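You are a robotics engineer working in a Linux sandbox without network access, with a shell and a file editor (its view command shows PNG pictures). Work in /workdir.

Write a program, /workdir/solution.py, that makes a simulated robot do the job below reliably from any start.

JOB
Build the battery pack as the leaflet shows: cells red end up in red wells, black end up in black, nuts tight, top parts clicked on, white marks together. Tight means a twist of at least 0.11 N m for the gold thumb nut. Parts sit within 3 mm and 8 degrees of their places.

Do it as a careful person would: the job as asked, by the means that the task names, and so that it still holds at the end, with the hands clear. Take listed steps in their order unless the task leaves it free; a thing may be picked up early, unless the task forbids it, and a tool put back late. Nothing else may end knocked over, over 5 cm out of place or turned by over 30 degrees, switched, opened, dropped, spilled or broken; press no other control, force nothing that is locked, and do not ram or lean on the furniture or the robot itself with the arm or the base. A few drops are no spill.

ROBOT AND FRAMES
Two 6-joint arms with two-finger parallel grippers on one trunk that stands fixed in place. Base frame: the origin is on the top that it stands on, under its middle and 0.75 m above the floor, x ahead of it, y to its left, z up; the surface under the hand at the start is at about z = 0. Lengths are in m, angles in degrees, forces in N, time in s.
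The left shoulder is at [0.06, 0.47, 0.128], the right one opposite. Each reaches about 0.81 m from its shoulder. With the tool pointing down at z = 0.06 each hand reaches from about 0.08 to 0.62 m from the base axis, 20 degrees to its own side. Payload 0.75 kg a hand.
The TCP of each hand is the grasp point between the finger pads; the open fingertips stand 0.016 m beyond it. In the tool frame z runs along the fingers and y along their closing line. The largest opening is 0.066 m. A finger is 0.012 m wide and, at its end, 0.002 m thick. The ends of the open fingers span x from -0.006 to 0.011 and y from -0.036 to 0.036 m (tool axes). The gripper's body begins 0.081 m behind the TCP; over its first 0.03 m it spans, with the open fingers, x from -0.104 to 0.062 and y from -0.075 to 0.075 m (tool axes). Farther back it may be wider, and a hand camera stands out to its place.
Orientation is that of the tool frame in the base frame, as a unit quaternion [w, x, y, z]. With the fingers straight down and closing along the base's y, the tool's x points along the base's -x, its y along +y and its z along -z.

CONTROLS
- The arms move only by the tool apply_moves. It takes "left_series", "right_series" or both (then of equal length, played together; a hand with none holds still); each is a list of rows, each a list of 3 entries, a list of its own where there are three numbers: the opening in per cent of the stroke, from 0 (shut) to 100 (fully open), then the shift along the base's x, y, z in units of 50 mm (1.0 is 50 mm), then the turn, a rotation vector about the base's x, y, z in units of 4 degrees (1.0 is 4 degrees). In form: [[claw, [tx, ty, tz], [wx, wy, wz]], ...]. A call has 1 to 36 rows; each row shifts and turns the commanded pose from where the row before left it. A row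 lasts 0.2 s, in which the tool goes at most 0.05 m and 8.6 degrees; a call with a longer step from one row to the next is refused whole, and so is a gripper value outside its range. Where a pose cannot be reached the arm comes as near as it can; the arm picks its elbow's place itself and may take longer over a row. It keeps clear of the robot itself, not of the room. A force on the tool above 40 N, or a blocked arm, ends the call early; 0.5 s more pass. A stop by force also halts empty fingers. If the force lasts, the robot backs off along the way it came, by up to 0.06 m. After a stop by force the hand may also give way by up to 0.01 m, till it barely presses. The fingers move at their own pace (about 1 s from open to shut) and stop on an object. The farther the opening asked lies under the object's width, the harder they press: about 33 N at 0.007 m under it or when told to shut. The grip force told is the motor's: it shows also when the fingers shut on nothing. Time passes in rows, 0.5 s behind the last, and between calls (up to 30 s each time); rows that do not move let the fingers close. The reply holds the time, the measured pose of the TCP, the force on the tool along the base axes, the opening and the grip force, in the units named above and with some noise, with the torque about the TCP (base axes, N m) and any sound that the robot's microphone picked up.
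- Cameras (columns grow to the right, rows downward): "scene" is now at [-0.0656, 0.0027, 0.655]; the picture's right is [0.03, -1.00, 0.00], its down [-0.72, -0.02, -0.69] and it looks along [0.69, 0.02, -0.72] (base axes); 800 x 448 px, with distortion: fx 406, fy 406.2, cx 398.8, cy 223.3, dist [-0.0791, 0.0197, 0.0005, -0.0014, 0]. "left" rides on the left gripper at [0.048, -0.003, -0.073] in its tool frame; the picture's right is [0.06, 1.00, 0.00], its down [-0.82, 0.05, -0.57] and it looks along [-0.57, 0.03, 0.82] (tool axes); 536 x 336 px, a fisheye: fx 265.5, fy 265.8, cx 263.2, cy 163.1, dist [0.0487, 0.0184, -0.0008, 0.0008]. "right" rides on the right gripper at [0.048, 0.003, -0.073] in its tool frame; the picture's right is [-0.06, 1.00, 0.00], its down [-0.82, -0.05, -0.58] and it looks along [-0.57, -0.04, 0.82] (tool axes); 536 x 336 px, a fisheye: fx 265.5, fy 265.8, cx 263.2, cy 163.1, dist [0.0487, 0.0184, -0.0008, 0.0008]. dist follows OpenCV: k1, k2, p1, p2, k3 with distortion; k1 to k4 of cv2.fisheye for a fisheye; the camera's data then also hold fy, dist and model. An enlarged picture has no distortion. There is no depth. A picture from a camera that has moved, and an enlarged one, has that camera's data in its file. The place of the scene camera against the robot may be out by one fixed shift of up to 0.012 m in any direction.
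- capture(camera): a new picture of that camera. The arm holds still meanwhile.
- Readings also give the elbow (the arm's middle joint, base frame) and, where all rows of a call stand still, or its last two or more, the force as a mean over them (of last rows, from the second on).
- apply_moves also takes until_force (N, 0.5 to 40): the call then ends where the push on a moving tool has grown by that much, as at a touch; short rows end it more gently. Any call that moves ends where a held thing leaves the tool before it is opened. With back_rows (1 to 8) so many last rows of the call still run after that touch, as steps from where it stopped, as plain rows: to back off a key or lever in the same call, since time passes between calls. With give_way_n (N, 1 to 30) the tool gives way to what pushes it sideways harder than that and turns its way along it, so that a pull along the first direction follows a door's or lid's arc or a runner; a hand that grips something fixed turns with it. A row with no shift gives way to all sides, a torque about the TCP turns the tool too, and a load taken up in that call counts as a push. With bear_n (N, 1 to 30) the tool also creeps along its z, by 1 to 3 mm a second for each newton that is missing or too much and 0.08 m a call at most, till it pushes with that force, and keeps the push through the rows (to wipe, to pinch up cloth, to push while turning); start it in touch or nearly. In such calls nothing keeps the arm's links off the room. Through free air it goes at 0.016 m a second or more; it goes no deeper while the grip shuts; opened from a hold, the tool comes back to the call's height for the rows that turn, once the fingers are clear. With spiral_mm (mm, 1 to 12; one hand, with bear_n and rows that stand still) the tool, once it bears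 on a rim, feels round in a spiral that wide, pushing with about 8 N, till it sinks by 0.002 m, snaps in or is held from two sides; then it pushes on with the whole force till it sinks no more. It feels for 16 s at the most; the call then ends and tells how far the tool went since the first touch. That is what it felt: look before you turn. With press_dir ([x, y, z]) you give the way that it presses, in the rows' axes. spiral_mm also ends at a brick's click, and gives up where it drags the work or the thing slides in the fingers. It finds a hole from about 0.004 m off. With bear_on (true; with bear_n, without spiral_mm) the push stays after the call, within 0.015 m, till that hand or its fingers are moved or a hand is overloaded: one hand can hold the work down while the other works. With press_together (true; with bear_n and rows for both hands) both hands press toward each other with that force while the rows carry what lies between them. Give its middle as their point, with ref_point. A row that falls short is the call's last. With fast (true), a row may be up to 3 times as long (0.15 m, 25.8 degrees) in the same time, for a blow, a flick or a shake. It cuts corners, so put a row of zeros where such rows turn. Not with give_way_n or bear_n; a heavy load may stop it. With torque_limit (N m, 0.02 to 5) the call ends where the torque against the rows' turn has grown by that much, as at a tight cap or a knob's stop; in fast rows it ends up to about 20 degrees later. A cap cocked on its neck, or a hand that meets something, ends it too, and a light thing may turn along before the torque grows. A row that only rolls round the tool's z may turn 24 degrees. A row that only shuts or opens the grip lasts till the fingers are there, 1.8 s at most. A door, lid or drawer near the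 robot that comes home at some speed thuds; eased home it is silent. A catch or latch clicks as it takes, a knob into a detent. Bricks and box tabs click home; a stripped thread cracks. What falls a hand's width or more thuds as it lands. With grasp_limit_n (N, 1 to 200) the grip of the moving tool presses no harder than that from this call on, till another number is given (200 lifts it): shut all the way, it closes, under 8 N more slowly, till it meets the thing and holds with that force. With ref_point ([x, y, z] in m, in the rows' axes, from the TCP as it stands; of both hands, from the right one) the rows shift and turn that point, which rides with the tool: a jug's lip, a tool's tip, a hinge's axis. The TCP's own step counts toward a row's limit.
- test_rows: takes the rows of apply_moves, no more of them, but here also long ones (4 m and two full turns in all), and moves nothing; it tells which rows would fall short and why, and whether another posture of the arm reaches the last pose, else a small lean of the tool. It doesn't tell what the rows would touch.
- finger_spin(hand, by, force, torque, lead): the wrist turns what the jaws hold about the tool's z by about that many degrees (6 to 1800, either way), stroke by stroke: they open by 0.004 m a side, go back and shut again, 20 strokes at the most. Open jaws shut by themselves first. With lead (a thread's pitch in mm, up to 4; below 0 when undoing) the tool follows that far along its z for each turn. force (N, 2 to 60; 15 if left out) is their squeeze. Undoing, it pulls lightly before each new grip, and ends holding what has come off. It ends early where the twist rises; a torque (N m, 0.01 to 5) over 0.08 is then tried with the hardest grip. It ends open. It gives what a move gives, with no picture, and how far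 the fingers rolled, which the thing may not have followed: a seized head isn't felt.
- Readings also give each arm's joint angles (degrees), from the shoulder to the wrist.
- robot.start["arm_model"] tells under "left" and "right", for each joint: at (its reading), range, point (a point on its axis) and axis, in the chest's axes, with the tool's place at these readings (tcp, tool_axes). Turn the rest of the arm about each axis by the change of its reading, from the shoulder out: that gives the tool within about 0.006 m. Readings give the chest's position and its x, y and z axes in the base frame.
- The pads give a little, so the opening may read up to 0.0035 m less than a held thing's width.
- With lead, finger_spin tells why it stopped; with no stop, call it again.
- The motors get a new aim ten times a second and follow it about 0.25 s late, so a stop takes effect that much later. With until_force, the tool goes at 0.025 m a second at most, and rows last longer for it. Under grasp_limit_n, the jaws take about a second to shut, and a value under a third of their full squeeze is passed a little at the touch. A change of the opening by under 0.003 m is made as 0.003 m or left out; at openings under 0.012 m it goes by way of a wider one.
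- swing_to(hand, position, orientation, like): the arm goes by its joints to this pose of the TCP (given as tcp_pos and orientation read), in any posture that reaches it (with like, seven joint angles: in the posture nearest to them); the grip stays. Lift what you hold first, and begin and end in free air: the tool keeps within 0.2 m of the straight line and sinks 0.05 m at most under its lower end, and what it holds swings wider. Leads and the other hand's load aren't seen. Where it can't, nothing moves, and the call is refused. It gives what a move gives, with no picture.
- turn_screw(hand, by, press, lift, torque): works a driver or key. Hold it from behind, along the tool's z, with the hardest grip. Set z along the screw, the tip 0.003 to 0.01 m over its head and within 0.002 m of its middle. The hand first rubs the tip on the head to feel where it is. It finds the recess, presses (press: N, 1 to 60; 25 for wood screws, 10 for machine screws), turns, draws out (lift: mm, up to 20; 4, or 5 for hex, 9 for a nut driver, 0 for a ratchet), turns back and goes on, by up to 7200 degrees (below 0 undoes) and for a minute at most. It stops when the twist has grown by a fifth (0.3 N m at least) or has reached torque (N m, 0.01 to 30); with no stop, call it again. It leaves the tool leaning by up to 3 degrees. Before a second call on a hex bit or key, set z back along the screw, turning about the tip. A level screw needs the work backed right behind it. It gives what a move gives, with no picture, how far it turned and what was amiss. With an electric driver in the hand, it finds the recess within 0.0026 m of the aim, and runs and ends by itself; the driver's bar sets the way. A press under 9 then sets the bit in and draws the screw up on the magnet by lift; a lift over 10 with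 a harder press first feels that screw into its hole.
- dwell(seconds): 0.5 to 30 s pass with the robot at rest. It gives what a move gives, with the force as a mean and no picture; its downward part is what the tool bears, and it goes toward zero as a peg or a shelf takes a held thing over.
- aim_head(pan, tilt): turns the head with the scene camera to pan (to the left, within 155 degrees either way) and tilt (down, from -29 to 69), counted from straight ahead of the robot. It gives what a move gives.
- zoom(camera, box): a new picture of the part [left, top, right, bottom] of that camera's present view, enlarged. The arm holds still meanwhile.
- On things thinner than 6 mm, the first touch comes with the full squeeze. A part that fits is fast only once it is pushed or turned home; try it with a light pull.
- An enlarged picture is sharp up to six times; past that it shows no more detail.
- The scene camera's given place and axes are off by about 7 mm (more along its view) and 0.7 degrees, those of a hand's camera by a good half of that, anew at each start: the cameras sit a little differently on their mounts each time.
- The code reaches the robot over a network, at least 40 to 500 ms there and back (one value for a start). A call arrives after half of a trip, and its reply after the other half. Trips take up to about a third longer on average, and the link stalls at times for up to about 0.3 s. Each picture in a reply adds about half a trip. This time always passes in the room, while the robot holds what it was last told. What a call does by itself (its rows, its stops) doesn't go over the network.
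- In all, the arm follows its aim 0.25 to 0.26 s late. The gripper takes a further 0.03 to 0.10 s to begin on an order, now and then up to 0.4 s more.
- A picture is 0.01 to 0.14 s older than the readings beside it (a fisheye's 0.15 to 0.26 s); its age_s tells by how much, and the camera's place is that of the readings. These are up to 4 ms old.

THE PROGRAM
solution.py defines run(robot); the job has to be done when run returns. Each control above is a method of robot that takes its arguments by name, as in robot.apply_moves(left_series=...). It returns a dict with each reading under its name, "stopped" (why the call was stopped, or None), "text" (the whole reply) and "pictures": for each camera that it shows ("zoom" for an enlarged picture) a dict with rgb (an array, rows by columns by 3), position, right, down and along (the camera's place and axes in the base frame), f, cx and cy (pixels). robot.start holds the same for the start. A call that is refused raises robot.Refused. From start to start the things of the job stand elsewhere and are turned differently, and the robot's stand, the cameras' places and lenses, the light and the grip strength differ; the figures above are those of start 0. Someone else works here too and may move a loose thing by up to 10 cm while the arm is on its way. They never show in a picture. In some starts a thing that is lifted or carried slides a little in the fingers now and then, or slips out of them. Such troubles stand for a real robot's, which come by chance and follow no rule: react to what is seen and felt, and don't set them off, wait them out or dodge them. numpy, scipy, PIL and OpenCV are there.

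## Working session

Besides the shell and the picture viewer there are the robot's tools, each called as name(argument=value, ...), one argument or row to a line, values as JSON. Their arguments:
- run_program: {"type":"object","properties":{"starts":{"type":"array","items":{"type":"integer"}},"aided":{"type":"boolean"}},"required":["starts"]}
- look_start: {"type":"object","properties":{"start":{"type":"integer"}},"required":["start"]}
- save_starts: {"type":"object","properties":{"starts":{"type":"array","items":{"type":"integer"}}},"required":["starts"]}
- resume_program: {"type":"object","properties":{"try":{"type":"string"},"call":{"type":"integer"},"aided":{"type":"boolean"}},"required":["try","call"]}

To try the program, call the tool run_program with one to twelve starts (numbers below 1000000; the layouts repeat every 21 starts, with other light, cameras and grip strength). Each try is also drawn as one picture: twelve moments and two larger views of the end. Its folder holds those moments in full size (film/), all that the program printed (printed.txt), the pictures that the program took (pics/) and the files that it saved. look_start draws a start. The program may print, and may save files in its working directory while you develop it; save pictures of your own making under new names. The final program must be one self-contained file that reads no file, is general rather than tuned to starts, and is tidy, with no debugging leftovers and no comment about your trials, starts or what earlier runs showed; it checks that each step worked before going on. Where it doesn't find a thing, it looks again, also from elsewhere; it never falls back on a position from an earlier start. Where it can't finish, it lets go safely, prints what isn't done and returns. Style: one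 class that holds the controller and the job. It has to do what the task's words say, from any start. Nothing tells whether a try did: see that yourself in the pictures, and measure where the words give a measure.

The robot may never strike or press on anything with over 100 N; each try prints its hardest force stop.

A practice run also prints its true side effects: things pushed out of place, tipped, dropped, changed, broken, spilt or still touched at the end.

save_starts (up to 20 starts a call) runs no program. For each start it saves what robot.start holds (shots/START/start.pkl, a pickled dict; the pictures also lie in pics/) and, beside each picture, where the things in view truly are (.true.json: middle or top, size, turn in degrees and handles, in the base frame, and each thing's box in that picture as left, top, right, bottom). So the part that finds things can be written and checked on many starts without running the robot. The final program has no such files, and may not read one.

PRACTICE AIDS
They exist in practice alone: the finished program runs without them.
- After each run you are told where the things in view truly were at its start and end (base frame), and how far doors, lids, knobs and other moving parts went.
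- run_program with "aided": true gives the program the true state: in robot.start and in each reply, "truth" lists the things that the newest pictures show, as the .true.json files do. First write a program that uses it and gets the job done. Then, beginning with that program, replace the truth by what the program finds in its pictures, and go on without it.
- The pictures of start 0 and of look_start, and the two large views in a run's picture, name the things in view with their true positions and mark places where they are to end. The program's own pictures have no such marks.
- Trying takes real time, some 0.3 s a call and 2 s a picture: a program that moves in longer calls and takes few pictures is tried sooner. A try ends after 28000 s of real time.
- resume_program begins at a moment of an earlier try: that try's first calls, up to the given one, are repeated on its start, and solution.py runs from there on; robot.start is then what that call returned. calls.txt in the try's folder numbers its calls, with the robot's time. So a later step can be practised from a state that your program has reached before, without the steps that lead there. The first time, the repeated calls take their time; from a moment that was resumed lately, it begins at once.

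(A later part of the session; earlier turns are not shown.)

```bash
cd /workdir && cat src/40_class.py
```

```text
# ---------------------------------------------------------------- the controller and the job

class PackBuilder:
    """Drives the arms and cameras, keeps a model of the bench, and builds the pack.

    A step that does not work out raises RuntimeError; the job then looks at the bench anew and tries again.
    """

    def __init__(self, robot):
        self.robot = robot
        self.lenses = dict(robot.start['pictures'])
        self.fixtures, self.parts = [], []
        self.eye = self.holder = self.tray = self.plate = None
        self.arms = [self.new_arm('left', 1), self.new_arm('right', -1)]

    # ------------------------------------------------------------ readings

    def new_arm(self, name, side):
        arm = Record(name=name, side=side, shoulder=np.array([60, 470 * side, 128]), claw=100, held=None, width=0,
                     errors=np.zeros(len(ERROR_SPREAD)), doubt=np.diag(ERROR_SPREAD ** 2), way=np.zeros(6), T=None)
        self.read_arm(arm, self.robot.start)
        arm.given_mount = arm.mount = inverse(tool_pose(arm.shoulder, arm.read)) @ camera_pose(self.lenses[name])
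        self.trust(arm)
        return arm

    def call(self, control, **arguments):
        reply = getattr(self.robot, control)(**arguments)
        for arm in self.arms:
            if arm.name + '_tcp_pos' in reply:
                self.read_arm(arm, reply)
        return reply

    def read_arm(self, arm, reply):
        arm.opening = 1000 * reply[arm.name + '_opening']
        R = Rotation.from_quat(np.roll(reply[arm.name + '_orientation'], -1)).as_matrix()
        self.follow(arm, pose(1000 * np.array(reply[arm.name + '_tcp_pos']), R))

    def follow(self, arm, reading):
        """Takes in a reading of the hand's pose; what was known to hold only near the last one fades."""
        arm.read = joint_angles(arm.shoulder, reading)
        if arm.T is not None:
            fade = np.ones(len(arm.errors))
            fade[-6:] = np.exp(-apart(arm.T, true_pose(arm, arm.read)) @ [1, 3] / 200)
            arm.errors, arm.doubt = fade * arm.errors, np.outer(fade, fade) * arm.doubt
            arm.doubt += np.diag((1 - fade ** 2) * ERROR_SPREAD ** 2)
        self.picture_arm(arm)

    def picture_arm(self, arm):
        arm.base, arm.T = arm.shoulder + arm.errors[6:9], true_pose(arm, arm.read)
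        arm.bodies = arm_bodies(arm.base, arm.T, arm.opening)
        if arm.held:
            arm.held.T = arm.T @ arm.grip

    def other(self, arm):
        return self.arms[arm is self.arms[0]]

    # ------------------------------------------------------------ moving

    def trust(self, arm):
        """Takes a free arm to be at rest where its command, its sag and its friction put it."""
        arm.aim = arm.read
        arm.command = tool_pose(arm.shoulder, arm.read + sag(arm.read) + FRICTION * arm.way)

    def drive(self, arm, path, rest=1, loads=None):
        """Plays a path of joint readings; each joint is led by its sag, its friction and the torque it is to give."""
        rows = []
        for k, read in enumerate(path):
            load = 0 if loads is None else loads[k] / STIFFNESS
            arm.way = np.where(np.abs(read - arm.aim) > 0.003, np.sign(read - arm.aim), arm.way)
            target = tool_pose(arm.shoulder, read + sag(read) + FRICTION * arm.way + load)
            twist = twist_between(arm.command, target)
            count = int(max(norm(twist[:3]) / 48, norm(twist[3:]) / 8.3)) + 1
            rows += [[arm.claw, list(twist[:3] / count / 50), list(twist[3:] / count / 4)]] * count
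            arm.aim, arm.command = read, target
        rows += [[arm.claw, [0, 0, 0], [0, 0, 0]]] * rest
        for first in range(0, len(rows), 36):
            reply = self.call('apply_moves', **{arm.name + '_series': rows[first:first + 36]})
            if reply['stopped'] or 'out of reach' in reply['text']:
                self.trust(arm)
                raise RuntimeError(f"the {arm.name} arm stopped: {reply['stopped'] or 'out of reach'}")

    def set_jaws(self, arm, opening):
        arm.claw = float(np.clip(100 * opening / FULL_OPENING, 0, 100))
        self.drive(arm, [], rest=3)

    def glide(self, arm, T, pace=10):
        """Moves the hand on a straight line."""
        start = true_pose(arm, arm.aim)
        count = int(apart(start, T) @ [1, 3] / pace) + 1
        self.drive(arm, [reading_for(arm, between(start, T, (k + 1) / count)) for k in range(count)])

    def nudge(self, arm, T, point, slack, pace=6):
        """Moves the hand a short way, sparing joints that would have to turn back against their friction.

        slack tells how much a miss of the point and of the hand's turn matters along each axis.
        """
        wanted = wrap(reading_for(arm, T) - arm.aim)
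        J = jacobian(arm.base, arm.aim + arm.errors[:6], point) / np.array(slack)[:, None]
        choices = []
        for used in itertools.product((0, 1), repeat=6):
            A = J * used
            step = np.linalg.solve(A.T @ A + 1e-3 * np.eye(6), A.T @ J @ wanted)
            unsure = (step * arm.way < 0) * 0.7 * FRICTION + 0.03 * np.abs(step) + 0.01 * np.array(used)
            choices.append((norm(J @ (step - wanted)) ** 2 + norm(J * unsure) ** 2, step))
        step = min(choices, key=lambda choice: choice[0])[1]
        count = int(norm(jacobian(arm.base, arm.aim)[:3] @ step) / pace) + 1
        self.drive(arm, [arm.aim + step * (k + 1) / count for k in range(count)])

    def settle(self, arm, T, point, slack, tries=6):
        """Nudges a free hand till it is at a pose, within the slack."""
        local = place(inverse(T), point)
        for _ in range(tries):
            self.trust(arm)
            miss = np.r_[place(arm.T, local) - point, twist_between(T, arm.T)[3:]]
            if norm(miss / slack) < 1.2:
                break
            self.nudge(arm, T, point, slack)
        self.trust(arm)

    def obstacles(self, arm=None, without=None):
        """All that an arm must not run into."""
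        held = [one.held for one in self.arms] + [without]
        bodies = self.fixtures + [part for part in self.parts if not among(part, held)]
        return obstacle_set(bodies + (self.other(arm).bodies if arm else []))

    def travel(self, arm, T, opening=None):
        """Swings the arm by its joints to a pose, raised at the shoulder as far as the things on the way ask."""
        if opening is not None:
            arm.claw = float(np.clip(100 * opening / FULL_OPENING, 0, 100))
        start, goal, obstacles = arm.read, reading_for(arm, T), self.obstacles(arm)

        def rows_for(a, b):
            return max(np.abs(b - a).max() / 6, apart(true_pose(arm, a), true_pose(arm, b))[0] / 35) + 1e-3

        def cost_of(a, b, limit):
            cost = 0.15 * rows_for(a, b)
            for share in np.linspace(1, 0, int(1.5 * rows_for(a, b)) + 1, endpoint=False):
                hand = true_pose(arm, a + share * (b - a))
                held = [body(arm.held.shape, hand @ arm.grip)] if arm.held else []
                cost += crowding(arm_bodies(arm.base, hand, arm.opening) + held, obstacles)
                if cost > limit:
                    break
            return cost

        best, corners = 3 * BLOCKED, None
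        for lifts in sorted(itertools.product((0, 4, 9, 16, 26, 40), repeat=2), key=sum):
            way = [start, start - lifts[0] * np.eye(6)[1], goal - lifts[1] * np.eye(6)[1], goal]
            cost = 0.15 * sum(map(rows_for, way, way[1:]))
            for a, b in ((way[1], way[2]), (way[0], way[1]), (way[2], way[3])):
                if cost < best and norm(b - a) > 0:
                    cost += cost_of(a, b, best - cost) - 0.15 * rows_for(a, b)
            if cost < best:
                best, corners = cost, way
        if corners is None:
            raise RuntimeError(f'no clear way for the {arm.name} arm')
        marks = np.cumsum([0] + list(map(rows_for, corners, corners[1:])))
        count = int(marks[-1]) + 4
        speeds = np.minimum(np.minimum(np.arange(1, count + 1) / 2, np.arange(count, 0, -1) / 4), 1)
        along = np.cumsum(speeds) / speeds.sum() * marks[-1]
        self.trust(arm)
        self.drive(arm, np.array([np.interp(along, marks, joint) for joint in np.transpose(corners)]).T)
        self.trust(arm)

    def park(self, arm):
        T = pose([330, 620 * arm.side, 260], tool(30 * arm.side, 0))
        if apart(arm.T, T)[0] > 60:
            self.travel(arm, T)

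    # ------------------------------------------------------------ looking

    def scene(self):
        return self.fixtures + self.parts + self.arms[0].bodies + self.arms[1].bodies

    def head_view(self, points):
        picture = self.call('zoom', camera='scene', box=zoom_box(self.lenses['scene'], place(inverse(self.eye), points)))
        return make_view(picture['pictures']['zoom'], self.eye, self.scene())

    def hand_view(self, arm, points):
        box = zoom_box(self.lenses[arm.name], place(inverse(arm.T @ arm.mount), points))
        picture = self.call('zoom', camera=arm.name, box=box)['pictures']['zoom']
        self.follow(arm, camera_pose(picture) @ inverse(arm.given_mount))
        return make_view(picture, arm.T @ arm.mount, [thing for thing in self.scene() if not among(thing, arm.bodies[4:])])

    def both_views(self, arm, points):
        head, hand = self.head_view(points), self.hand_view(arm, points)
        head.scene = self.scene()
        return head, hand

    def hand_freedom(self, arm, view):
        """The unknown motion of a hand with all that rides on it, as far as the arm's errors leave it open."""
        free = freedom([view] + arm.bodies + ([arm.held] if arm.held else []), arm.T[:3, 3], 1, 1)
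        free.map = error_map(arm, arm.read)
        free.prior = free.map @ arm.doubt @ free.map.T + np.diag(np.repeat([0.15, 0.04], 3) ** 2)
        return free

    def pack(self):
        return [self.holder, self.plate] + [part for part in self.parts if part.place]

    def pack_freedom(self, shift):
        """The unknown slide of the holder on the tray, with all that is seated on it."""
        return freedom(self.pack(), self.holder.T[:3, 3], [shift, shift, 0.001], [0.001, 0.001, shift / 2])

    def learn(self, arm, free, view):
        """Updates the arm's errors from where its hand was seen."""
        gain = arm.doubt @ free.map.T @ inverse(free.prior)
        seen = arm.bodies[4].T
        arm.errors = arm.errors + gain @ free.step
        arm.doubt = arm.doubt - gain @ (free.prior - free.doubt) @ gain.T
        arm.errors[-6:] += twist_between(true_pose(arm, arm.read), seen)
        arm.mount = inverse(seen) @ view.T
        if arm.held:
            arm.grip = inverse(seen) @ arm.held.T
        self.picture_arm(arm)

    def look(self, arm, points, subjects, reach=3):
        """Measures a hand and some parts from both sides. Subjects pairs each part with its doubt in mm and degrees."""
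        head, hand = views = self.both_views(arm, points)
        free = self.hand_freedom(arm, hand)
        parts = [part for part, _, _ in subjects]
        pairs = list(itertools.product(views, parts + arm.bodies[:2] + [self.holder])) + [(hand, self.tray)]
        fit(pairs, [free, freedom([hand], hand.T[:3, 3], 0.15, 0.05), self.pack_freedom(0.7)]
            + [freedom([part], middle(part), shift, twist) for part, shift, twist in subjects], reach)
        for part in parts:
            part.score = agreement(views, part)[0]
        self.learn(arm, free, hand)
        return views

    def floor(self, point):
        return TRAY_FLOOR * (np.abs(place(inverse(self.tray.T), point)[:2]) < TRAY.high[:2]).all()

    def find_fixtures(self):
        """Finds the holder on its tray, which also tells how the head camera truly sits, and the leaflet."""
        self.call('aim_head', pan=0, tilt=52)
        self.lenses['scene'] = self.call('capture', camera='scene')['pictures']['scene']
        self.eye = camera_pose(self.lenses['scene'])
        for y in (0, 200, -200):
            view = self.head_view(around([490, y, 20], [170, 250, 20]))
            found = [recognise(view, blob, [BASE], lambda _: TRAY_FLOOR + WELL_FLOOR)
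                     for blob in blobs(view, RED) if 300 < blob.point[0] < 700 and blob.area > 500]
            if any(holder.score > 0.5 for holder in found):
                break
        else:
            raise RuntimeError('the holder was not found')
        seen = max(found, key=lambda holder: holder.score).T
        T = pose([*seen[:2, 3], TRAY_FLOOR], turn(heading(seen[:, 0]) * Z))
        self.eye = shifted(self.eye, T[:3, 3] - seen[:3, 3])
        self.fixtures = [body(shape, T) for shape in (HOLDER, TRAY, HOLDER_PLATE, BENCH)]
        self.holder, self.tray, self.plate = self.fixtures[:3]
        close = self.head_view(place(T, around([0, 0, 50], [60, 110, 60])))
        views = self.tiles() + [close]
        frees = [freedom(views, self.eye[:3, 3], 7, 0.7), freedom(self.fixtures, T[:3, 3], [30, 30, 0.01], [0.001, 0.001, 3])]
        fit([(close, self.holder)], frees, 5)
        fit([(close, self.holder)] + [(view, self.tray) for view in views[:-1]], frees, 8)
        self.eye = close.T
        view = self.head_view(around([200, 0, 0], [170, 480, 0]))
        leaflet = [body(shape, leaflet_pose(view).T) for shape in (LEAFLET_FOOT, LEAFLET_SHEET, LEAFLET_RIBS)]
        view.scene += leaflet
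        fit([(view, thing) for thing in leaflet[:2]], [freedom(leaflet, middle(leaflet[0]), [10, 10, 0.01], [0.01, 0.01, 3])], 8)
        if agreement([view], leaflet[0])[0] > 0.3:
            self.fixtures += leaflet

    def tiles(self):
        return [self.head_view(place(self.tray.T, around([-10, y, 20], [190, 230, 20]))) for y in (0, -360, 360)]

    def missing(self):
        return [kind for kind, count in KIT if sum(part.kind is kind for part in self.parts) < count]

    def search(self, view):
        """Adds the missing parts that a view shows."""
        for colour in (BLUE, TEAL, WHITE, ORANGE, GREEN, RED, GOLD):
            tried = []
            while kinds := [kind for kind in self.missing() if colour in kind.colours]:
                rest = unexplained(view)
                fresh = [blob for blob in blobs(rest, colour) if blob.area > 120 and in_frame(view, blob.pixel, 40)
                         and self.on_bench(blob.point) and all(norm(blob.pixel - pixel) > 5 for pixel in tried)]
                if not fresh:
                    break
                tried.append(fresh[0].pixel)
                size = max(kind.shape.radius for kind in kinds)
                close = unexplained(self.head_view(around(fresh[0].point, [1.2 * size, 1.2 * size, 20])))
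                part = recognise(close, Record(point=fresh[0].point, pixel=project(close, fresh[0].point)), kinds, self.floor)
                if part.score > 0.36:
                    part.place = None
                    self.parts.append(part)
                    view.scene = view.scene + [part]

    def on_bench(self, point):
        x, y, _ = place(inverse(self.tray.T), point)
        return -260 < x < 200 and abs(y) < 620

    def loose(self, kind=None):
        return [part for part in self.parts if not part.place and among(kind, (None, part.kind))
                and not among(part, [arm.held for arm in self.arms])]

    def survey(self):
        """Forgets the loose parts that are no longer where they were, and looks for those that are missing."""
        views = self.tiles()
        for part in self.loose():
            share, count = agreement(views, part)
            if count > 15 and share < 0.3:
                self.forget(part)
        for view in views:
            view.scene = self.scene()
            self.search(view)

    def go_to_best(self, arm, poses, opening):
        obstacles = self.obstacles(arm)
        costs = posture_cost(arm, np.array(poses)) + [crowding(arm_bodies(arm.base, T, 90), obstacles) for T in poses]
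        self.travel(arm, poses[costs.argmin()], opening)

    def find_mount(self, arm):
        """Finds how a hand's camera truly sits, from the fingers seen against the tray."""
        spots = [place(self.holder.T, [x, arm.side * y, z]) for x in (-90, -50) for y in (230, 300) for z in (125, 150)]
        self.go_to_best(arm, [pose(spot, tool(0, 0)) for spot in spots], 30)
        view = self.hand_view(arm, place(arm.T, around(TIP - 15 * Z, [20, 35, 25])))
        start, found = view.T, []
        for along in (-7, 0, 7):
            view.T = shifted(start, along * arm.T[:3, 2])
            free = freedom([view], view.T[:3, 3], 4, 0.3)
            rough_fit([(view, arm.bodies[:4])], [free], 12)
            fit([(view, tip) for tip in arm.bodies[:2]], [free], 3)
            found.append((sum(agreement([view], tip)[0] for tip in arm.bodies[:2]), view.T))
        arm.mount = inverse(arm.T) @ max(found, key=lambda one: one[0])[1]

    def calibrate(self, arm):
        """Learns an arm's errors from views of the holder in several postures."""
        self.find_mount(arm)
        centre = place(self.holder.T, [0, 0, 30])
        azimuth = heading(centre - arm.base)
        for turned, lean, rolled, reach in ((0, 20, 0, 45), (25, 35, 35, 25), (-25, 25, -35, 15)):
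            self.go_to_best(arm, [pose(centre + lift * Z, tool(azimuth + turned, lean + more) @ turn(rolled * Z))
                                  @ pose([-40, 0, -140]) for more in (0, 10, 20) for lift in (0, 30, 60, 90)], 30)
            head, hand = self.both_views(arm, np.vstack([place(arm.T, around(TIP - 15 * Z, [20, 35, 25])),
                                                         place(self.holder.T, around([0, 0, 50], [45, 95, 55]))]))
            free = self.hand_freedom(arm, hand)
            rough_fit([(hand, [self.holder]), (head, arm.bodies[:5])], [free], reach)
            marks = [(hand, self.holder), (hand, self.tray)]
            fit(marks, [free], 8)
            fit(marks + list(itertools.product((head, hand), arm.bodies[:2])), [free, freedom([hand], hand.T[:3, 3], 1, 0.2)], 3)
            if agreement([hand], self.holder)[0] > 0.4:
                self.learn(arm, free, hand)
            self.picture_arm(arm)
        self.park(arm)
```

```bash
cd /workdir && cat src/45_handling.py src/50_job.py
```

```text
    # ------------------------------------------------------------ planning

    def site(self, arm, part, poses, play, aloft=False):
        """All ways for an arm to hold a part at each of these poses, by pose, spin and grasp, with their costs."""
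        kind = part.kind
        holds = [Record(T=inverse(arm.grip), width=arm.width, cost=0)] if arm.held is part else kind.grasps
        spun = np.array(poses)[:, None] @ kind.spins
        hands = spun[:, :, None] @ np.array([hold.T for hold in holds])
        cost = posture_cost(arm, hands) + [1 + hold.cost / 2 for hold in holds]
        return Record(arm=arm, shape=kind.shape, holds=holds, poses=spun, play=play, aloft=aloft, hands=hands,
                      cost=cost, least=cost.min(1), known=set(), obstacles=self.obstacles(without=part))

    def examine(self, site, index):
        """What the arm would touch or hide in one way to hold a part, as a cost."""
        arm, T = site.arm, site.hands[index]
        opening = min(site.holds[index[2]].width + site.play, FULL_OPENING)
        bodies = arm_bodies(arm.base, T, opening)
        cost = crowding(bodies, site.obstacles)
        if cost < BLOCKED:
            away = T @ pose(-40 * Z) if site.aloft else shifted(T, 45 * Z)
            hidden = cast(bodies[2:], self.eye[:3, 3], unit(place(T, [TIP]) - self.eye[:3, 3]))[3][0] >= 0
            cost += (crowding(bodies[:5], obstacle_set([body(site.shape, site.poses[index[:2]])])) + 2 * hidden
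                     + (posture_cost(arm, away) + crowding(arm_bodies(arm.base, away, opening), site.obstacles)) / 4)
        return cost

    def cheapest(self, routes):
        """The cheapest of some routes, each a list of legs that carry a part from one site to another."""
        def charge(site, index, cost):
            site.cost[index] += cost
            site.least[index[0]] = site.cost[index[0]].min(0)

        for _ in range(2500):
            totals = [sum(sum(site.least for site in leg).min(1) + 6 for leg in legs) for legs in routes]
            k = np.argmin([total.min() for total in totals])
            if totals[k].min() >= BLOCKED:
                break
            stops = []
            for leg in routes[k]:
                spots = [min(totals[k].argmin(), len(site.poses) - 1) for site in leg]
                hold = sum(site.least[spot] for site, spot in zip(leg, spots)).argmin()
                stops += [(site, (spot, site.cost[spot, :, hold].argmin(), hold)) for site, spot in zip(leg, spots)]
            unknown = [(site, index) for site, index in stops if index not in site.known]
            for site, index in unknown:
                site.known.add(index)
                charge(site, index, self.examine(site, index) - 1)
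            if unknown:
                continue
            meeting = [arm_bodies(site.arm.base, site.hands[index], 40)[4:] for site, index in stops if site.aloft]
            if meeting and crowding(meeting[0], obstacle_set(meeting[1])) > 1:
                charge(*stops[2], 3)
                continue
            return Record(cost=totals[k].min(), stops=[
                Record(arm=site.arm, aloft=site.aloft, T=site.poses[index[:2]], spin=index[1], hold=site.holds[index[2]])
                for site, index in stops])
        return Record(cost=BLOCKED, stops=[])

    def resting_poses(self, part, rests):
        """Poses in which a part could be laid down on free spots of the tray."""
        others = [thing for thing in self.obstacles(without=part).bodies if not among(thing.shape, (TRAY, BENCH))]
        poses = []
        for R, x, y in itertools.product(rests, (-95, -60, 0), range(-360, 361, 45)):
            for yaw in range(0, 360 // len(part.kind.spins) if abs(R[2, 2]) > 0.9 else 360, 15):
                turned = turn(yaw * Z) @ R
                rise = -(part.shape.points @ turned[2]).min()
                T = self.tray.T @ pose([x, y, rise] - turned @ part.shape.middle * [1, 1, 0], turned)
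                points = shifted(T, 1 * Z)
                points = place(points, part.shape.probes) * [1, 1, 0] + (TRAY_FLOOR + 4) * Z
                if gaps(points, others + [body(TRAY_FITTINGS, self.tray.T)], 14).min() > 13:
                    poses.append(T)
        return poses

    def plan(self, part, seat):
        """How to get a part to its seat: directly, from hand to hand, or by laying it down on the way."""
        starts = [self.site(arm, part, [part.T], 14) for arm in self.arms]
        ends = [self.site(arm, part, [seat], 7) for arm in self.arms]
        routes = [self.cheapest([[leg] for leg in zip(starts, ends)])]
        if routes[0].cost > 22 and part.kind is CELL:
            poses = [pose(point, turn(yaw * Z) @ ON_SIDE) @ pose(-CELL.shape.middle) for yaw in range(0, 360, 30)
                     for point in ([430, -130, 170], [430, 130, 170], [480, 0, 220])]
            aloft = [self.site(arm, part, poses, 20, aloft=True) for arm in self.arms]
            routes.append(self.cheapest([[(starts[a], aloft[a]), (aloft[1 - a], ends[1 - a])] for a in (0, 1)]))
        if min(route.cost for route in routes) > (60 if part.kind is CELL else 22):
            if poses := self.resting_poses(part, part.kind.rests[:1]):
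                laid_down = [self.site(arm, part, poses, 14) for arm in self.arms]
                routes.append(self.cheapest([[(starts[a], laid_down[a]), (laid_down[b], ends[b])]
                                             for a, b in itertools.product((0, 1), repeat=2)]))
        return min(routes, key=lambda route: route.cost)

    def way_for_held(self, arm, poses):
        """The best of some poses for the held part, as it truly lies in the fingers."""
        route = self.cheapest([[[self.site(arm, arm.held, poses, 7)]]] if poses else [])
        if not route.stops:
            raise RuntimeError(f'the {arm.name} hand cannot set the {arm.held.kind.name} down as it holds it')
        return route.stops[0]

    # ------------------------------------------------------------ handling

    def region(self, arm, part, *poses):
        """The points that a picture of a part at some poses, and of the fingertips, has to hold."""
        corners = around(part.shape.middle, (part.shape.high - part.shape.low) / 2 + 8)
        tips = place(arm.T, around(TIP - 10 * Z, [12, arm.opening / 2 + 10, 15]))
        return np.vstack([tips] + [place(T, corners) for T in (part.T, *poses)])

    def forget(self, part):
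        self.parts = [one for one in self.parts if one is not part]

    def close_on(self, arm, part, hold):
        """Shuts the fingers on a part and checks by their opening that it is between them."""
        self.set_jaws(arm, 0)
        if not -5 < arm.opening - hold.width < 2.5:
            self.set_jaws(arm, hold.width + 14)
            return False
        off_centre = place(inverse(arm.T) @ part.T @ hold.T, TIP)[1]
        arm.held, arm.width, arm.grip = part, hold.width, pose(-off_centre * Y) @ inverse(arm.T) @ part.T
        return True

    def rise(self, arm, height):
        self.glide(arm, shifted(true_pose(arm, arm.aim), height * Z), 6)
        self.trust(arm)

    def pick(self, part, stop):
        arm, hold = stop.arm, stop.hold
        part.T = stop.T
        rise = place(part.T, part.shape.points)[:, 2].max() - place(part.T @ hold.T, TIP)[2] + 14
        self.park(self.other(arm))
        self.travel(arm, shifted(part.T @ hold.T, rise * Z), hold.width + 14)
        for doubt in (3, 1):
            self.look(arm, self.region(arm, part), [(part, doubt * np.array([1, 1, 0.8]), doubt)], 1 + doubt)
            if part.score < 0.35:
                self.forget(part)
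                raise RuntimeError(f'the {part.kind.name} is no longer where it was')
            level(part)
            T = part.T @ hold.T
            self.settle(arm, shifted(T, (rise - 8) * Z), place(T, TIP) + rise * Z, [1, 1, 4, 1, 1, 1], 3)
        self.nudge(arm, T, place(T, TIP), [0.4, 0.4, 0.5, 0.5, 0.5, 0.5])
        self.settle(arm, T, place(T, TIP), [1, 1, 1, 1.2, 1.2, 1.2], 3)
        grasped = self.close_on(arm, part, hold)
        self.rise(arm, rise + 12)
        if not grasped:
            raise RuntimeError(f'the fingers missed the {part.kind.name}')

    def look_at_held(self, arm, *poses, doubt=1.5, host=None):
        part = arm.held
        twist = 2.5 * doubt * min(1, 40 / part.shape.radius)
        self.look(arm, self.region(arm, part, *poses), [(part, doubt, twist)] + ([(host, 0.3, 0.15)] if host else []),
                  1.5 + doubt)
        if part.score < 0.35:
            raise RuntimeError(f'the {part.kind.name} has slipped')

    def let_go(self, arm, play=8):
        arm.held = None
        self.set_jaws(arm, arm.width + play)

    def hand_over(self, part, give, take):
        giver, taker = give.arm, take.arm
        self.travel(giver, give.T @ inverse(giver.grip))
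        self.look_at_held(giver)
        hold = Record(T=inverse(give.T) @ take.T @ take.hold.T, width=take.hold.width)
        self.travel(taker, part.T @ hold.T @ pose(-45 * Z), hold.width + 24)
        for back in (22, 0):
            self.look(taker, self.region(taker, part), [(part, 1, 1)], 4)
            giver.grip = inverse(giver.T) @ part.T
            T = part.T @ hold.T @ pose(-back * Z)
            self.glide(taker, T, 6)
            self.settle(taker, T, place(T, TIP), [0.8, 0.8, 0.8, 1.2, 1.2, 1.2], 4)
        if not self.close_on(taker, part, hold):
            raise RuntimeError('the second hand missed the cell')
        self.let_go(giver, 22)
        self.glide(giver, giver.T @ pose(-45 * Z), 8)
        self.park(giver)

    def lay_down(self, arm, poses):
        part = arm.held
        T = self.way_for_held(arm, poses).T
        self.travel(arm, shifted(T, 25 * Z) @ inverse(arm.grip))
        self.look_at_held(arm)
        self.glide(arm, shifted(T, 8 * Z) @ inverse(arm.grip), 6)
        self.settle(arm, shifted(T, 6 * Z) @ inverse(arm.grip), T[:3, 3], [3, 3, 2, 1, 1, 2], 2)
        self.glide(arm, shifted(T, -2 * Z) @ inverse(arm.grip), 3)
        self.let_go(arm, 12)
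        part.T = T
        self.rise(arm, 30)
        self.look(arm, self.region(arm, part), [(part, 3, 3)], 5)

    def bear(self, arm, point, force):
        """Pushes straight down at a point with a force and eases off again; returns how low the hand went."""
        load = np.degrees(jacobian(arm.base, arm.aim + arm.errors[:6], point)[:3]).T @ (-force * Z)
        shares = np.linspace(0, 1, int(force / 3) + 2)[1:, None]
        self.drive(arm, [arm.aim] * len(shares), 3, shares * load)
        self.note('bear', arm)
        lowest = arm.T
        self.drive(arm, [arm.aim] * len(shares), 1, (1 - shares) * load)
        return lowest

    def insert(self, arm, target):
        """Lowers the held part into its seat past each of its gates, feeling for the way where it is stopped."""
        part, host = arm.held, self.host(target)
        spin = part.kind.spins[self.way_for_held(arm, [self.seat(target)]).spin]
        foot = part.shape.middle - np.sign(target.T[2, 2]) * (part.shape.high - part.shape.low)[2] / 2 * Z
        long = norm(part.shape.high[:2]) / 60
        turns = [0.7 / max(long, 1)] * 2 + [3 if len(part.kind.spins) > 2 else 0.3 / long]

        def seat():
            return self.seat(target) @ spin

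        def offset():
            return np.r_[place(part.T, foot) - place(seat(), foot), twist_between(seat(), part.T)[5]]

        def aim(height, lead=np.zeros(3)):
            T = shifted(about(seat()[:3, 3], lead[2] * Z) @ seat(), [*lead[:2], height])
            return T @ inverse(arm.grip), place(T, foot)

        def look(doubt):
            self.look_at_held(arm, seat(), doubt=doubt, host=host)
            self.note('looked', arm, seat())

        def feel(gate):
            lead = np.zeros(3)
            for k in range(16):
                self.nudge(arm, *aim(gate - min(3 + k, 5), lead), [0.15, 0.15, 1, *turns], 3)
                self.note('feel', arm, seat())
                if offset()[2] < gate - 2:
                    break
                spot = 0.4 * np.sqrt(k) * np.array([np.cos(1.1 * k), np.sin(1.1 * k), 0])
                lead = lead + np.clip(spot - offset()[[0, 1, 3]], -1.5, 1.5) * [1, 1, turns[2] < 3]
                lead = spot + np.clip(lead - spot, [-2.5, -2.5, -1], [2.5, 2.5, 1])
            self.trust(arm)

        self.travel(arm, aim(part.kind.gates[0] + 28)[0])
        look(2)
        for gate in part.kind.gates:
            for attempt in range(5):
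                if offset()[2] < gate - 1.5:
                    break
                if attempt == 4:
                    raise RuntimeError(f'the {part.kind.name} does not go into its place')
                self.glide(arm, aim(gate + 9)[0], 6)
                self.settle(arm, *aim(gate + 7), [0.8, 0.8, 2, *turns], 3)
                look(0.6)
                self.settle(arm, *aim(gate + 3.5), [0.5, 0.5, 1.5, *turns], 3)
                feel(gate)
                look(0.6)
        if part.kind is not NUT:
            self.glide(arm, aim(-1)[0], 3)
            self.note('down', arm, seat())
            self.bear(arm, aim(0)[1], part.kind.push)
            self.note('pushed', arm, seat())

    # ------------------------------------------------------------ the job

    def host(self, target):
        """The seated part that a place lies on, if it does not lie on the holder."""
        return next((part for part in self.parts if part.place and part.kind is target.on), None)

    def seat(self, target):
        return (self.host(target) or self.holder).T @ target.T

    def filled(self, target):
        return any(part.place is target for part in self.parts)

    def miss(self, part, target):
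        """How far a part lies from a place: sideways, in height, and by its turn."""
        seat = self.seat(target)
        shift = middle(part) - place(seat, part.shape.middle)
        if len(part.kind.spins) > 2:
            return norm(shift[:2]), shift[2], angle(part.T[:3, 2], seat[:3, 2])
        return norm(shift[:2]), shift[2], min(apart(part.T, seat @ spin)[1] for spin in part.kind.spins)

    def confirm(self, arm, part, target):
        """Looks whether a part that was let go sits in its place."""
        self.look(arm, self.region(arm, part), [(part, 1.5, 2)], 3)
        aside, high, turned = self.miss(part, target)
        self.note('miss', part, target)
        if part.score < 0.35:
            self.forget(part)
        elif aside < 2.5 and high < 2 and turned < 5:
            part.place = target

    def bring(self, target):
        """Takes a loose part to a place, or one stage nearer to it."""
        seat = self.seat(target)
        parts = sorted(self.loose(target.kind), key=lambda part: norm(middle(part) - seat[:3, 3]))
        if not parts:
            raise RuntimeError(f'no loose {target.kind.name} is in sight')
        route, part = min(((self.plan(part, seat), part) for part in parts[:2]), key=lambda pair: pair[0].cost)
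        self.note('plan', route)
        if not route.stops:
            raise RuntimeError(f'no way was found to bring a {target.kind.name} to its place')
        first, *stages, last = route.stops
        self.pick(part, first)
        if stages and not stages[0].aloft:
            return self.lay_down(first.arm, [stages[0].T])
        if stages:
            self.hand_over(part, *stages)
        self.insert(last.arm, target)
        self.let_go(last.arm)
        part.T = shifted(part.T, -self.miss(part, target)[1] * Z * 0.5)
        self.rise(last.arm, 35)
        self.confirm(last.arm, part, target)

    def recover(self):
        """Frees both hands and takes them out of the way."""
        for arm in self.arms:
            part = arm.held
            if part and arm.opening < arm.width - 5:
                self.forget(part)
                self.let_go(arm, 14)
            elif part:
                self.rise(arm, 40)
                self.lay_down(arm, self.resting_poses(part, part.kind.rests))
            self.park(arm)

    def fill(self, target):
        for _ in range(8):
            try:
                self.survey()
                if not self.filled(target):
                    self.bring(target)
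                if self.filled(target):
                    return
            except RuntimeError as trouble:
                print(f'Trying again, as {trouble}.')
                self.recover()
        raise RuntimeError(f'{target.name} is not done')

    def prepare(self):
        for arm in self.arms:
            goal = joint_angles(arm.shoulder, pose([330, 620 * arm.side, 260], tool(30 * arm.side, 0)))
            raised = arm.read - 8 * np.eye(6)[1]
            self.drive(arm, [*np.linspace(arm.read, raised, 4)[1:], *np.linspace(raised, goal, 22)[1:]])
            self.trust(arm)
        self.find_fixtures()
        self.survey()
        for arm in self.arms:
            self.calibrate(arm)

    def build(self):
        self.prepare()
        for target in PLACES:
            self.fill(target)
```

```bash
cd /workdir && cat dev/lib.py dev/r2.py dev/r3.py dev/ed.py dev/e8.py; ls runs | tail -8; ls shots | head -30; ls runs/014*/
```

```text
import glob,pickle,sys,time,json
import subprocess
_t=''.join(open(f).read() for f in sorted(glob.glob('/workdir/src/*.py')))+open('/workdir/dev/wrap.py').read()
open('/tmp/all.py','w').write(_t); exec(compile(_t,'/tmp/all.py','exec'))
del print
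np.set_printoptions(precision=2,suppress=True,linewidth=190)
sys.path.append('/workdir'); from mont import mont
def load(run,start):
    d=f'/workdir/runs/{run:03d}_start{start}'; L=pickle.load(open(d+'/log.pkl','rb'))
    files=sorted(f for f in glob.glob(d+'/pics/*.png') if not f.split('/')[-1].startswith('000'))
    k=0
    for e in L:
        for c,p in e['pictures'].items():
            p['file']=files[k]; p['rgb']=cv2.imread(files[k])[...,::-1].copy(); k+=1
    return L
def draw(view,bodies=None,scale=1,allpts=False):
    im=np.clip(view.rgb[...,::-1],0,255).astype(np.uint8); im=cv2.resize(im,None,fx=scale,fy=scale,interpolation=cv2.INTER_CUBIC)
    for b in (view.scene if bodies is None else bodies):
        loc=b.shape.points if allpts else visible_edges(view,b).local
        for p in project(view,place(b.T,loc)):
            cv2.circle(im,tuple(int(round(16*((v+.5)*scale-.5))) for v in np.clip(p,-1e3,1e4)),10,(255,0,255),-1,cv2.LINE_AA,4)
    return im

class End(BaseException): pass
class Replay:
    class Refused(Exception): pass
    def __init__(s,run,start,upto=10**9):
        s.L=load(run,start); s.k=0; s.upto=upto; s.start=pickle.load(open(f'/workdir/runs/{run:03d}_start{start}/start.pkl','rb'))
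    def __getattr__(s,name):
        def f(**kw):
            if s.k>=min(len(s.L),s.upto): raise End
            e=s.L[s.k]
            if e['control']!=name or e['args'].get('camera')!=kw.get('camera'):
                print('diverged at',s.k+1,e['control'],name); raise End
            s.k+=1; return e
        return f
def replay(run,start,upto=10**9,cls=None):
    b=(cls or Dev)(Replay(run,start,upto))
    try: b.build()
    except End: pass
    return b
exec(open('/workdir/dev/lib.py').read())
run,st=map(int,sys.argv[1:3]); want=list(map(int,sys.argv[3:])); ims=[]
class D(Dev):
    def look(s,*a,**k):
        v=super().look(*a,**k)
        if s.n in want: ims.extend(draw(x) for x in v)
        return v
b=replay(run,st,max(want),cls=D)
mont([np.hstack([cv2.copyMakeBorder(a,0,536-448,0,0,0),b]) for a,b in zip(ims[::2],ims[1::2])],'v/a.png',1)
exec(open('/workdir/dev/lib.py').read())
run,st=map(int,sys.argv[1:3]); want=list(map(int,sys.argv[3:])); ims=[]
class D(Dev):
    def both_views(s,*a): s.V=super().both_views(*a); return s.V
    def hand_view(s,*a): s.H=super().hand_view(*a); return s.H
    def find_mount(s,arm):
        super().find_mount(arm)
        if s.n in want: ims.append(draw(s.H)); s.H.T=arm.T@arm.mount; ims[-1]=draw(s.H); __builtins__.print('mount',twist_between(arm.given_mount,arm.mount),[agreement([s.H],t) for t in arm.bodies[:2]])
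    def learn(s,arm,free,view):
        if s.n in want: ims.extend(draw(x) for x in s.V); __builtins__.print(s.n,[[np.round(agreement([v],t),2).tolist() for t in arm.bodies[:2]+[s.holder]] for v in s.V])
        super().learn(arm,free,view)
b=replay(run,st,max(want),cls=D)
mont([cv2.copyMakeBorder(im,0,536-im.shape[0],0,800-im.shape[1],0) for im in ims],'v/a.png',2)
def sub(f,a,b):
    f=f if '/' in f else [x for x in __import__('glob').glob('/workdir/src/*') if f in x][0]
    s=open(f).read(); assert s.count(a)==1,(f,a,s.count(a)); open(f,'w').write(s.replace(a,b))
UPTO = 11
_prep = Dev.prepare
def prepare(s):
    _prep(s)
    if s.holder.T[0, 3] < 465:
        arm = s.arms[0]; sheet = s.fixtures[5]; c = middle(sheet); poses = []
        for d, el, az, roll in itertools.product((260, 300), (20, 30, 40, 50), (0, 15, 30), range(0, 360, 30)):
            v = turn(az * Z) @ turn(-el * Y) @ X
            R = turn(turn_onto(Z, -v)) @ turn(roll * Z); poses.append(pose(c + d * v, R) @ inverse(arm.mount))
        s.go_to_best(arm, poses, 66)
        for y in (-105, 105):
            for zz in (60, 200): s.hand_view(arm, place(sheet.T, around([96 - 0.575 * zz, y, zz], [30, 110, 60])))
        s.park(arm)
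Dev.prepare = prepare
009_start8
009_start9
010_start9
011_start9
012_start9
013_start9
014_start0
014_start9
0
1
10
11
12
13
14
15
16
17
18
19
2
3
4
5
6
7
8
9
runs/014_start0/:
calls.txt
dev.txt
film
film.png
log.pkl
pics
printed.txt
snap_0.txt
solution.py
start.pkl

runs/014_start9/:
calls.txt
dev.txt
film
film.png
log.pkl
pics
printed.txt
snap_0.txt
snap_1.txt
snap_10.txt
snap_2.txt
snap_3.txt
snap_4.txt
snap_5.txt
snap_6.txt
snap_7.txt
snap_8.txt
snap_9.txt
solution.py
start.pkl
```

View /workdir/start0/pics/000_scene.png

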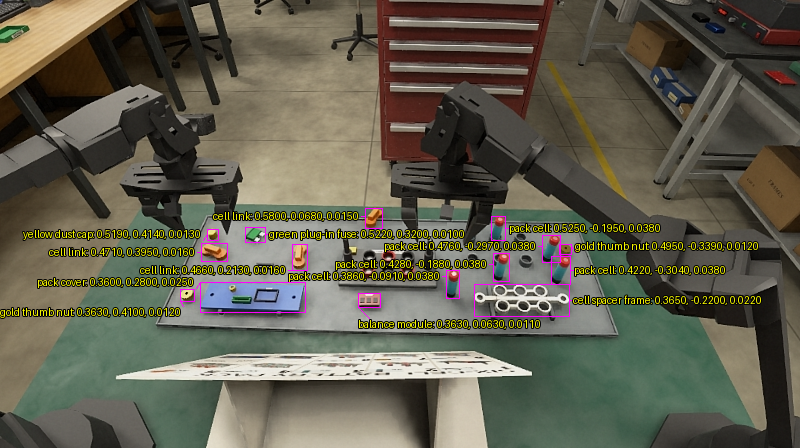

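View /workdir/start0/pics/000_right.png

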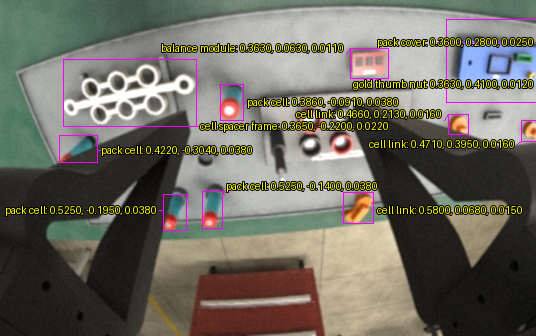

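```bash
cd /workdir && head -40 runs/014_start0/dev.txt; head -60 runs/014_start0/calls.txt | cut -c1-150
```

```text
34   cal [-16.03   0.74   1.89  -1.14  -0.66   3.55] [-0.07 -0.16  0.15 -0.07 -0.   -0.08]
37   cal [ 0.61 -0.5   1.43 -0.06  0.04  0.06] [ 0.12 -0.06 -0.39 -0.01  0.02 -0.03]
40   cal [-0.77  0.47 -0.96  0.04 -0.16  0.1 ] [-0.13  0.06  0.49  0.03 -0.04  0.01]
41 calib left [ -0.22  -0.13  -0.09   1.52  -0.98  -4.06 -20.32   1.17   0.08] mount [ 1.36  1.12 -1.15  0.06  0.15 -0.77]
46   cal [-19.82 -11.87   8.93   3.2    4.04  -2.9 ] [-0.17  0.17 -1.76 -0.09 -0.12  0.21]
49   cal [ 2.44 -0.2  -0.8  -0.24 -0.07  0.04] [ 1.03 -0.17 -1.67 -0.23 -0.05  0.46]
52   cal [-0.71  2.21 -1.3  -0.61 -0.03  0.29] [ 0.09  0.21 -0.18  0.04  0.    0.13]
53 calib right [ -0.22  -0.49   0.08   3.75  -0.22   2.43 -12.37 -16.08   1.76] mount [-4.84 -1.14  6.46 -0.22 -0.17  0.87]
61 ===== 0 a cell in a red well cpu 18
64 plan 7.4 [('right', 35, 18, [37, 37, 73, 36, 77, 74]), ('right', 35, 18, [48, 43, 60, 21, 47, 142])]
67   look r [-0.32  0.39  0.37  0.03  0.19  0.11] ('cell', (0.4), [-1.47, 0.25, 2.17, -0.03, -0.27, -0.0])
72   look r [ 0.14 -0.05 -0.19 -0.03  0.11  0.07] ('cell', (0.42), [0.2, -0.05, 0.24, -0.16, -0.53, 0.0])
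81   look r [-0.08  1.86 -0.33  1.11 -0.53 -0.6 ] ('cell', (0.15), [-2.82, -3.67, 0.83, 3.44, -1.02, 1.98])
Trying again, as the cell has slipped.
85   look r [ 0.99  0.7   0.28 -0.08  0.04 -0.05] ('cell', (0.03), [-1.38, -0.21, -0.18, 0.64, -0.84, 0.46])
eback (most recent call last):
  File "solution.py", line 1581, in fill
    self.bring(target)
    ~~~~~~~~~~^^^^^^^^
  File "solution.py", line 1558, in bring
    self.insert(last.arm, target)
    ~~~~~~~~~~~^^^^^^^^^^^^^^^^^^
  File "solution.py", line 1493, in insert
    look(2)
    ~~~~^^^
  File "solution.py", line 1477, in look
    self.look_at_held(arm, seat(), doubt=doubt, host=host)
    ~~~~~~~~~~~~~~~~~^^^^^^^^^^^^^^^^^^^^^^^^^^^^^^^^^^^^^
  File "solution.py", line 1411, in look_at_held
    raise RuntimeError(f'the {part.kind.name} has slipped')
RuntimeError: the cell has slipped

During handling of the above exception, another exception occurred:

Traceback (most recent call last):
  File "solution.py", line 1659, in run
    try: b.build()
         ~~~~~~~^^
  File "solution.py", line 1654, in build
    if not s.filled(target): s.fill(target)
1 5.6 s apply_moves
2 11.1 s apply_moves
3 12.2 s aim_head
4 12.3 s capture
5 12.4 s zoom
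6 13.7 s zoom
7 13.8 s zoom
8 13.8 s zoom
9 13.9 s zoom
10 14.3 s zoom
11 14.7 s zoom
12 14.8 s zoom
13 14.8 s zoom
14 15.0 s zoom
15 15.8 s zoom
16 16.0 s zoom
17 16.2 s zoom
18 16.4 s zoom
19 16.8 s zoom
20 17.2 s zoom
21 17.7 s zoom
22 18.1 s zoom
23 18.6 s zoom
24 19.3 s zoom
25 19.5 s zoom
26 19.8 s zoom
27 20.4 s zoom
28 20.8 s zoom
29 21.2 s zoom
30 25.0 s apply_moves
31 25.0 s zoom
32 28.8 s apply_moves
33 28.8 s zoom
34 28.9 s zoom
35 31.8 s apply_moves
36 31.8 s zoom
37 31.9 s zoom
38 35.1 s apply_moves
39 35.2 s zoom
40 35.3 s zoom
41 40.8 s apply_moves
42 44.7 s apply_moves
43 44.7 s zoom
44 48.3 s apply_moves
45 48.3 s zoom
46 48.4 s zoom
47 51.2 s apply_moves
48 51.3 s zoom
49 51.4 s zoom
50 55.1 s apply_moves
51 55.2 s zoom
52 55.2 s zoom
53 61.4 s apply_moves
54 72.4 s apply_moves
55 75.2 s apply_moves
56 75.2 s zoom
57 75.3 s zoom
58 75.4 s zoom
59 75.4 s zoom
60 83.6 s apply_moves
```

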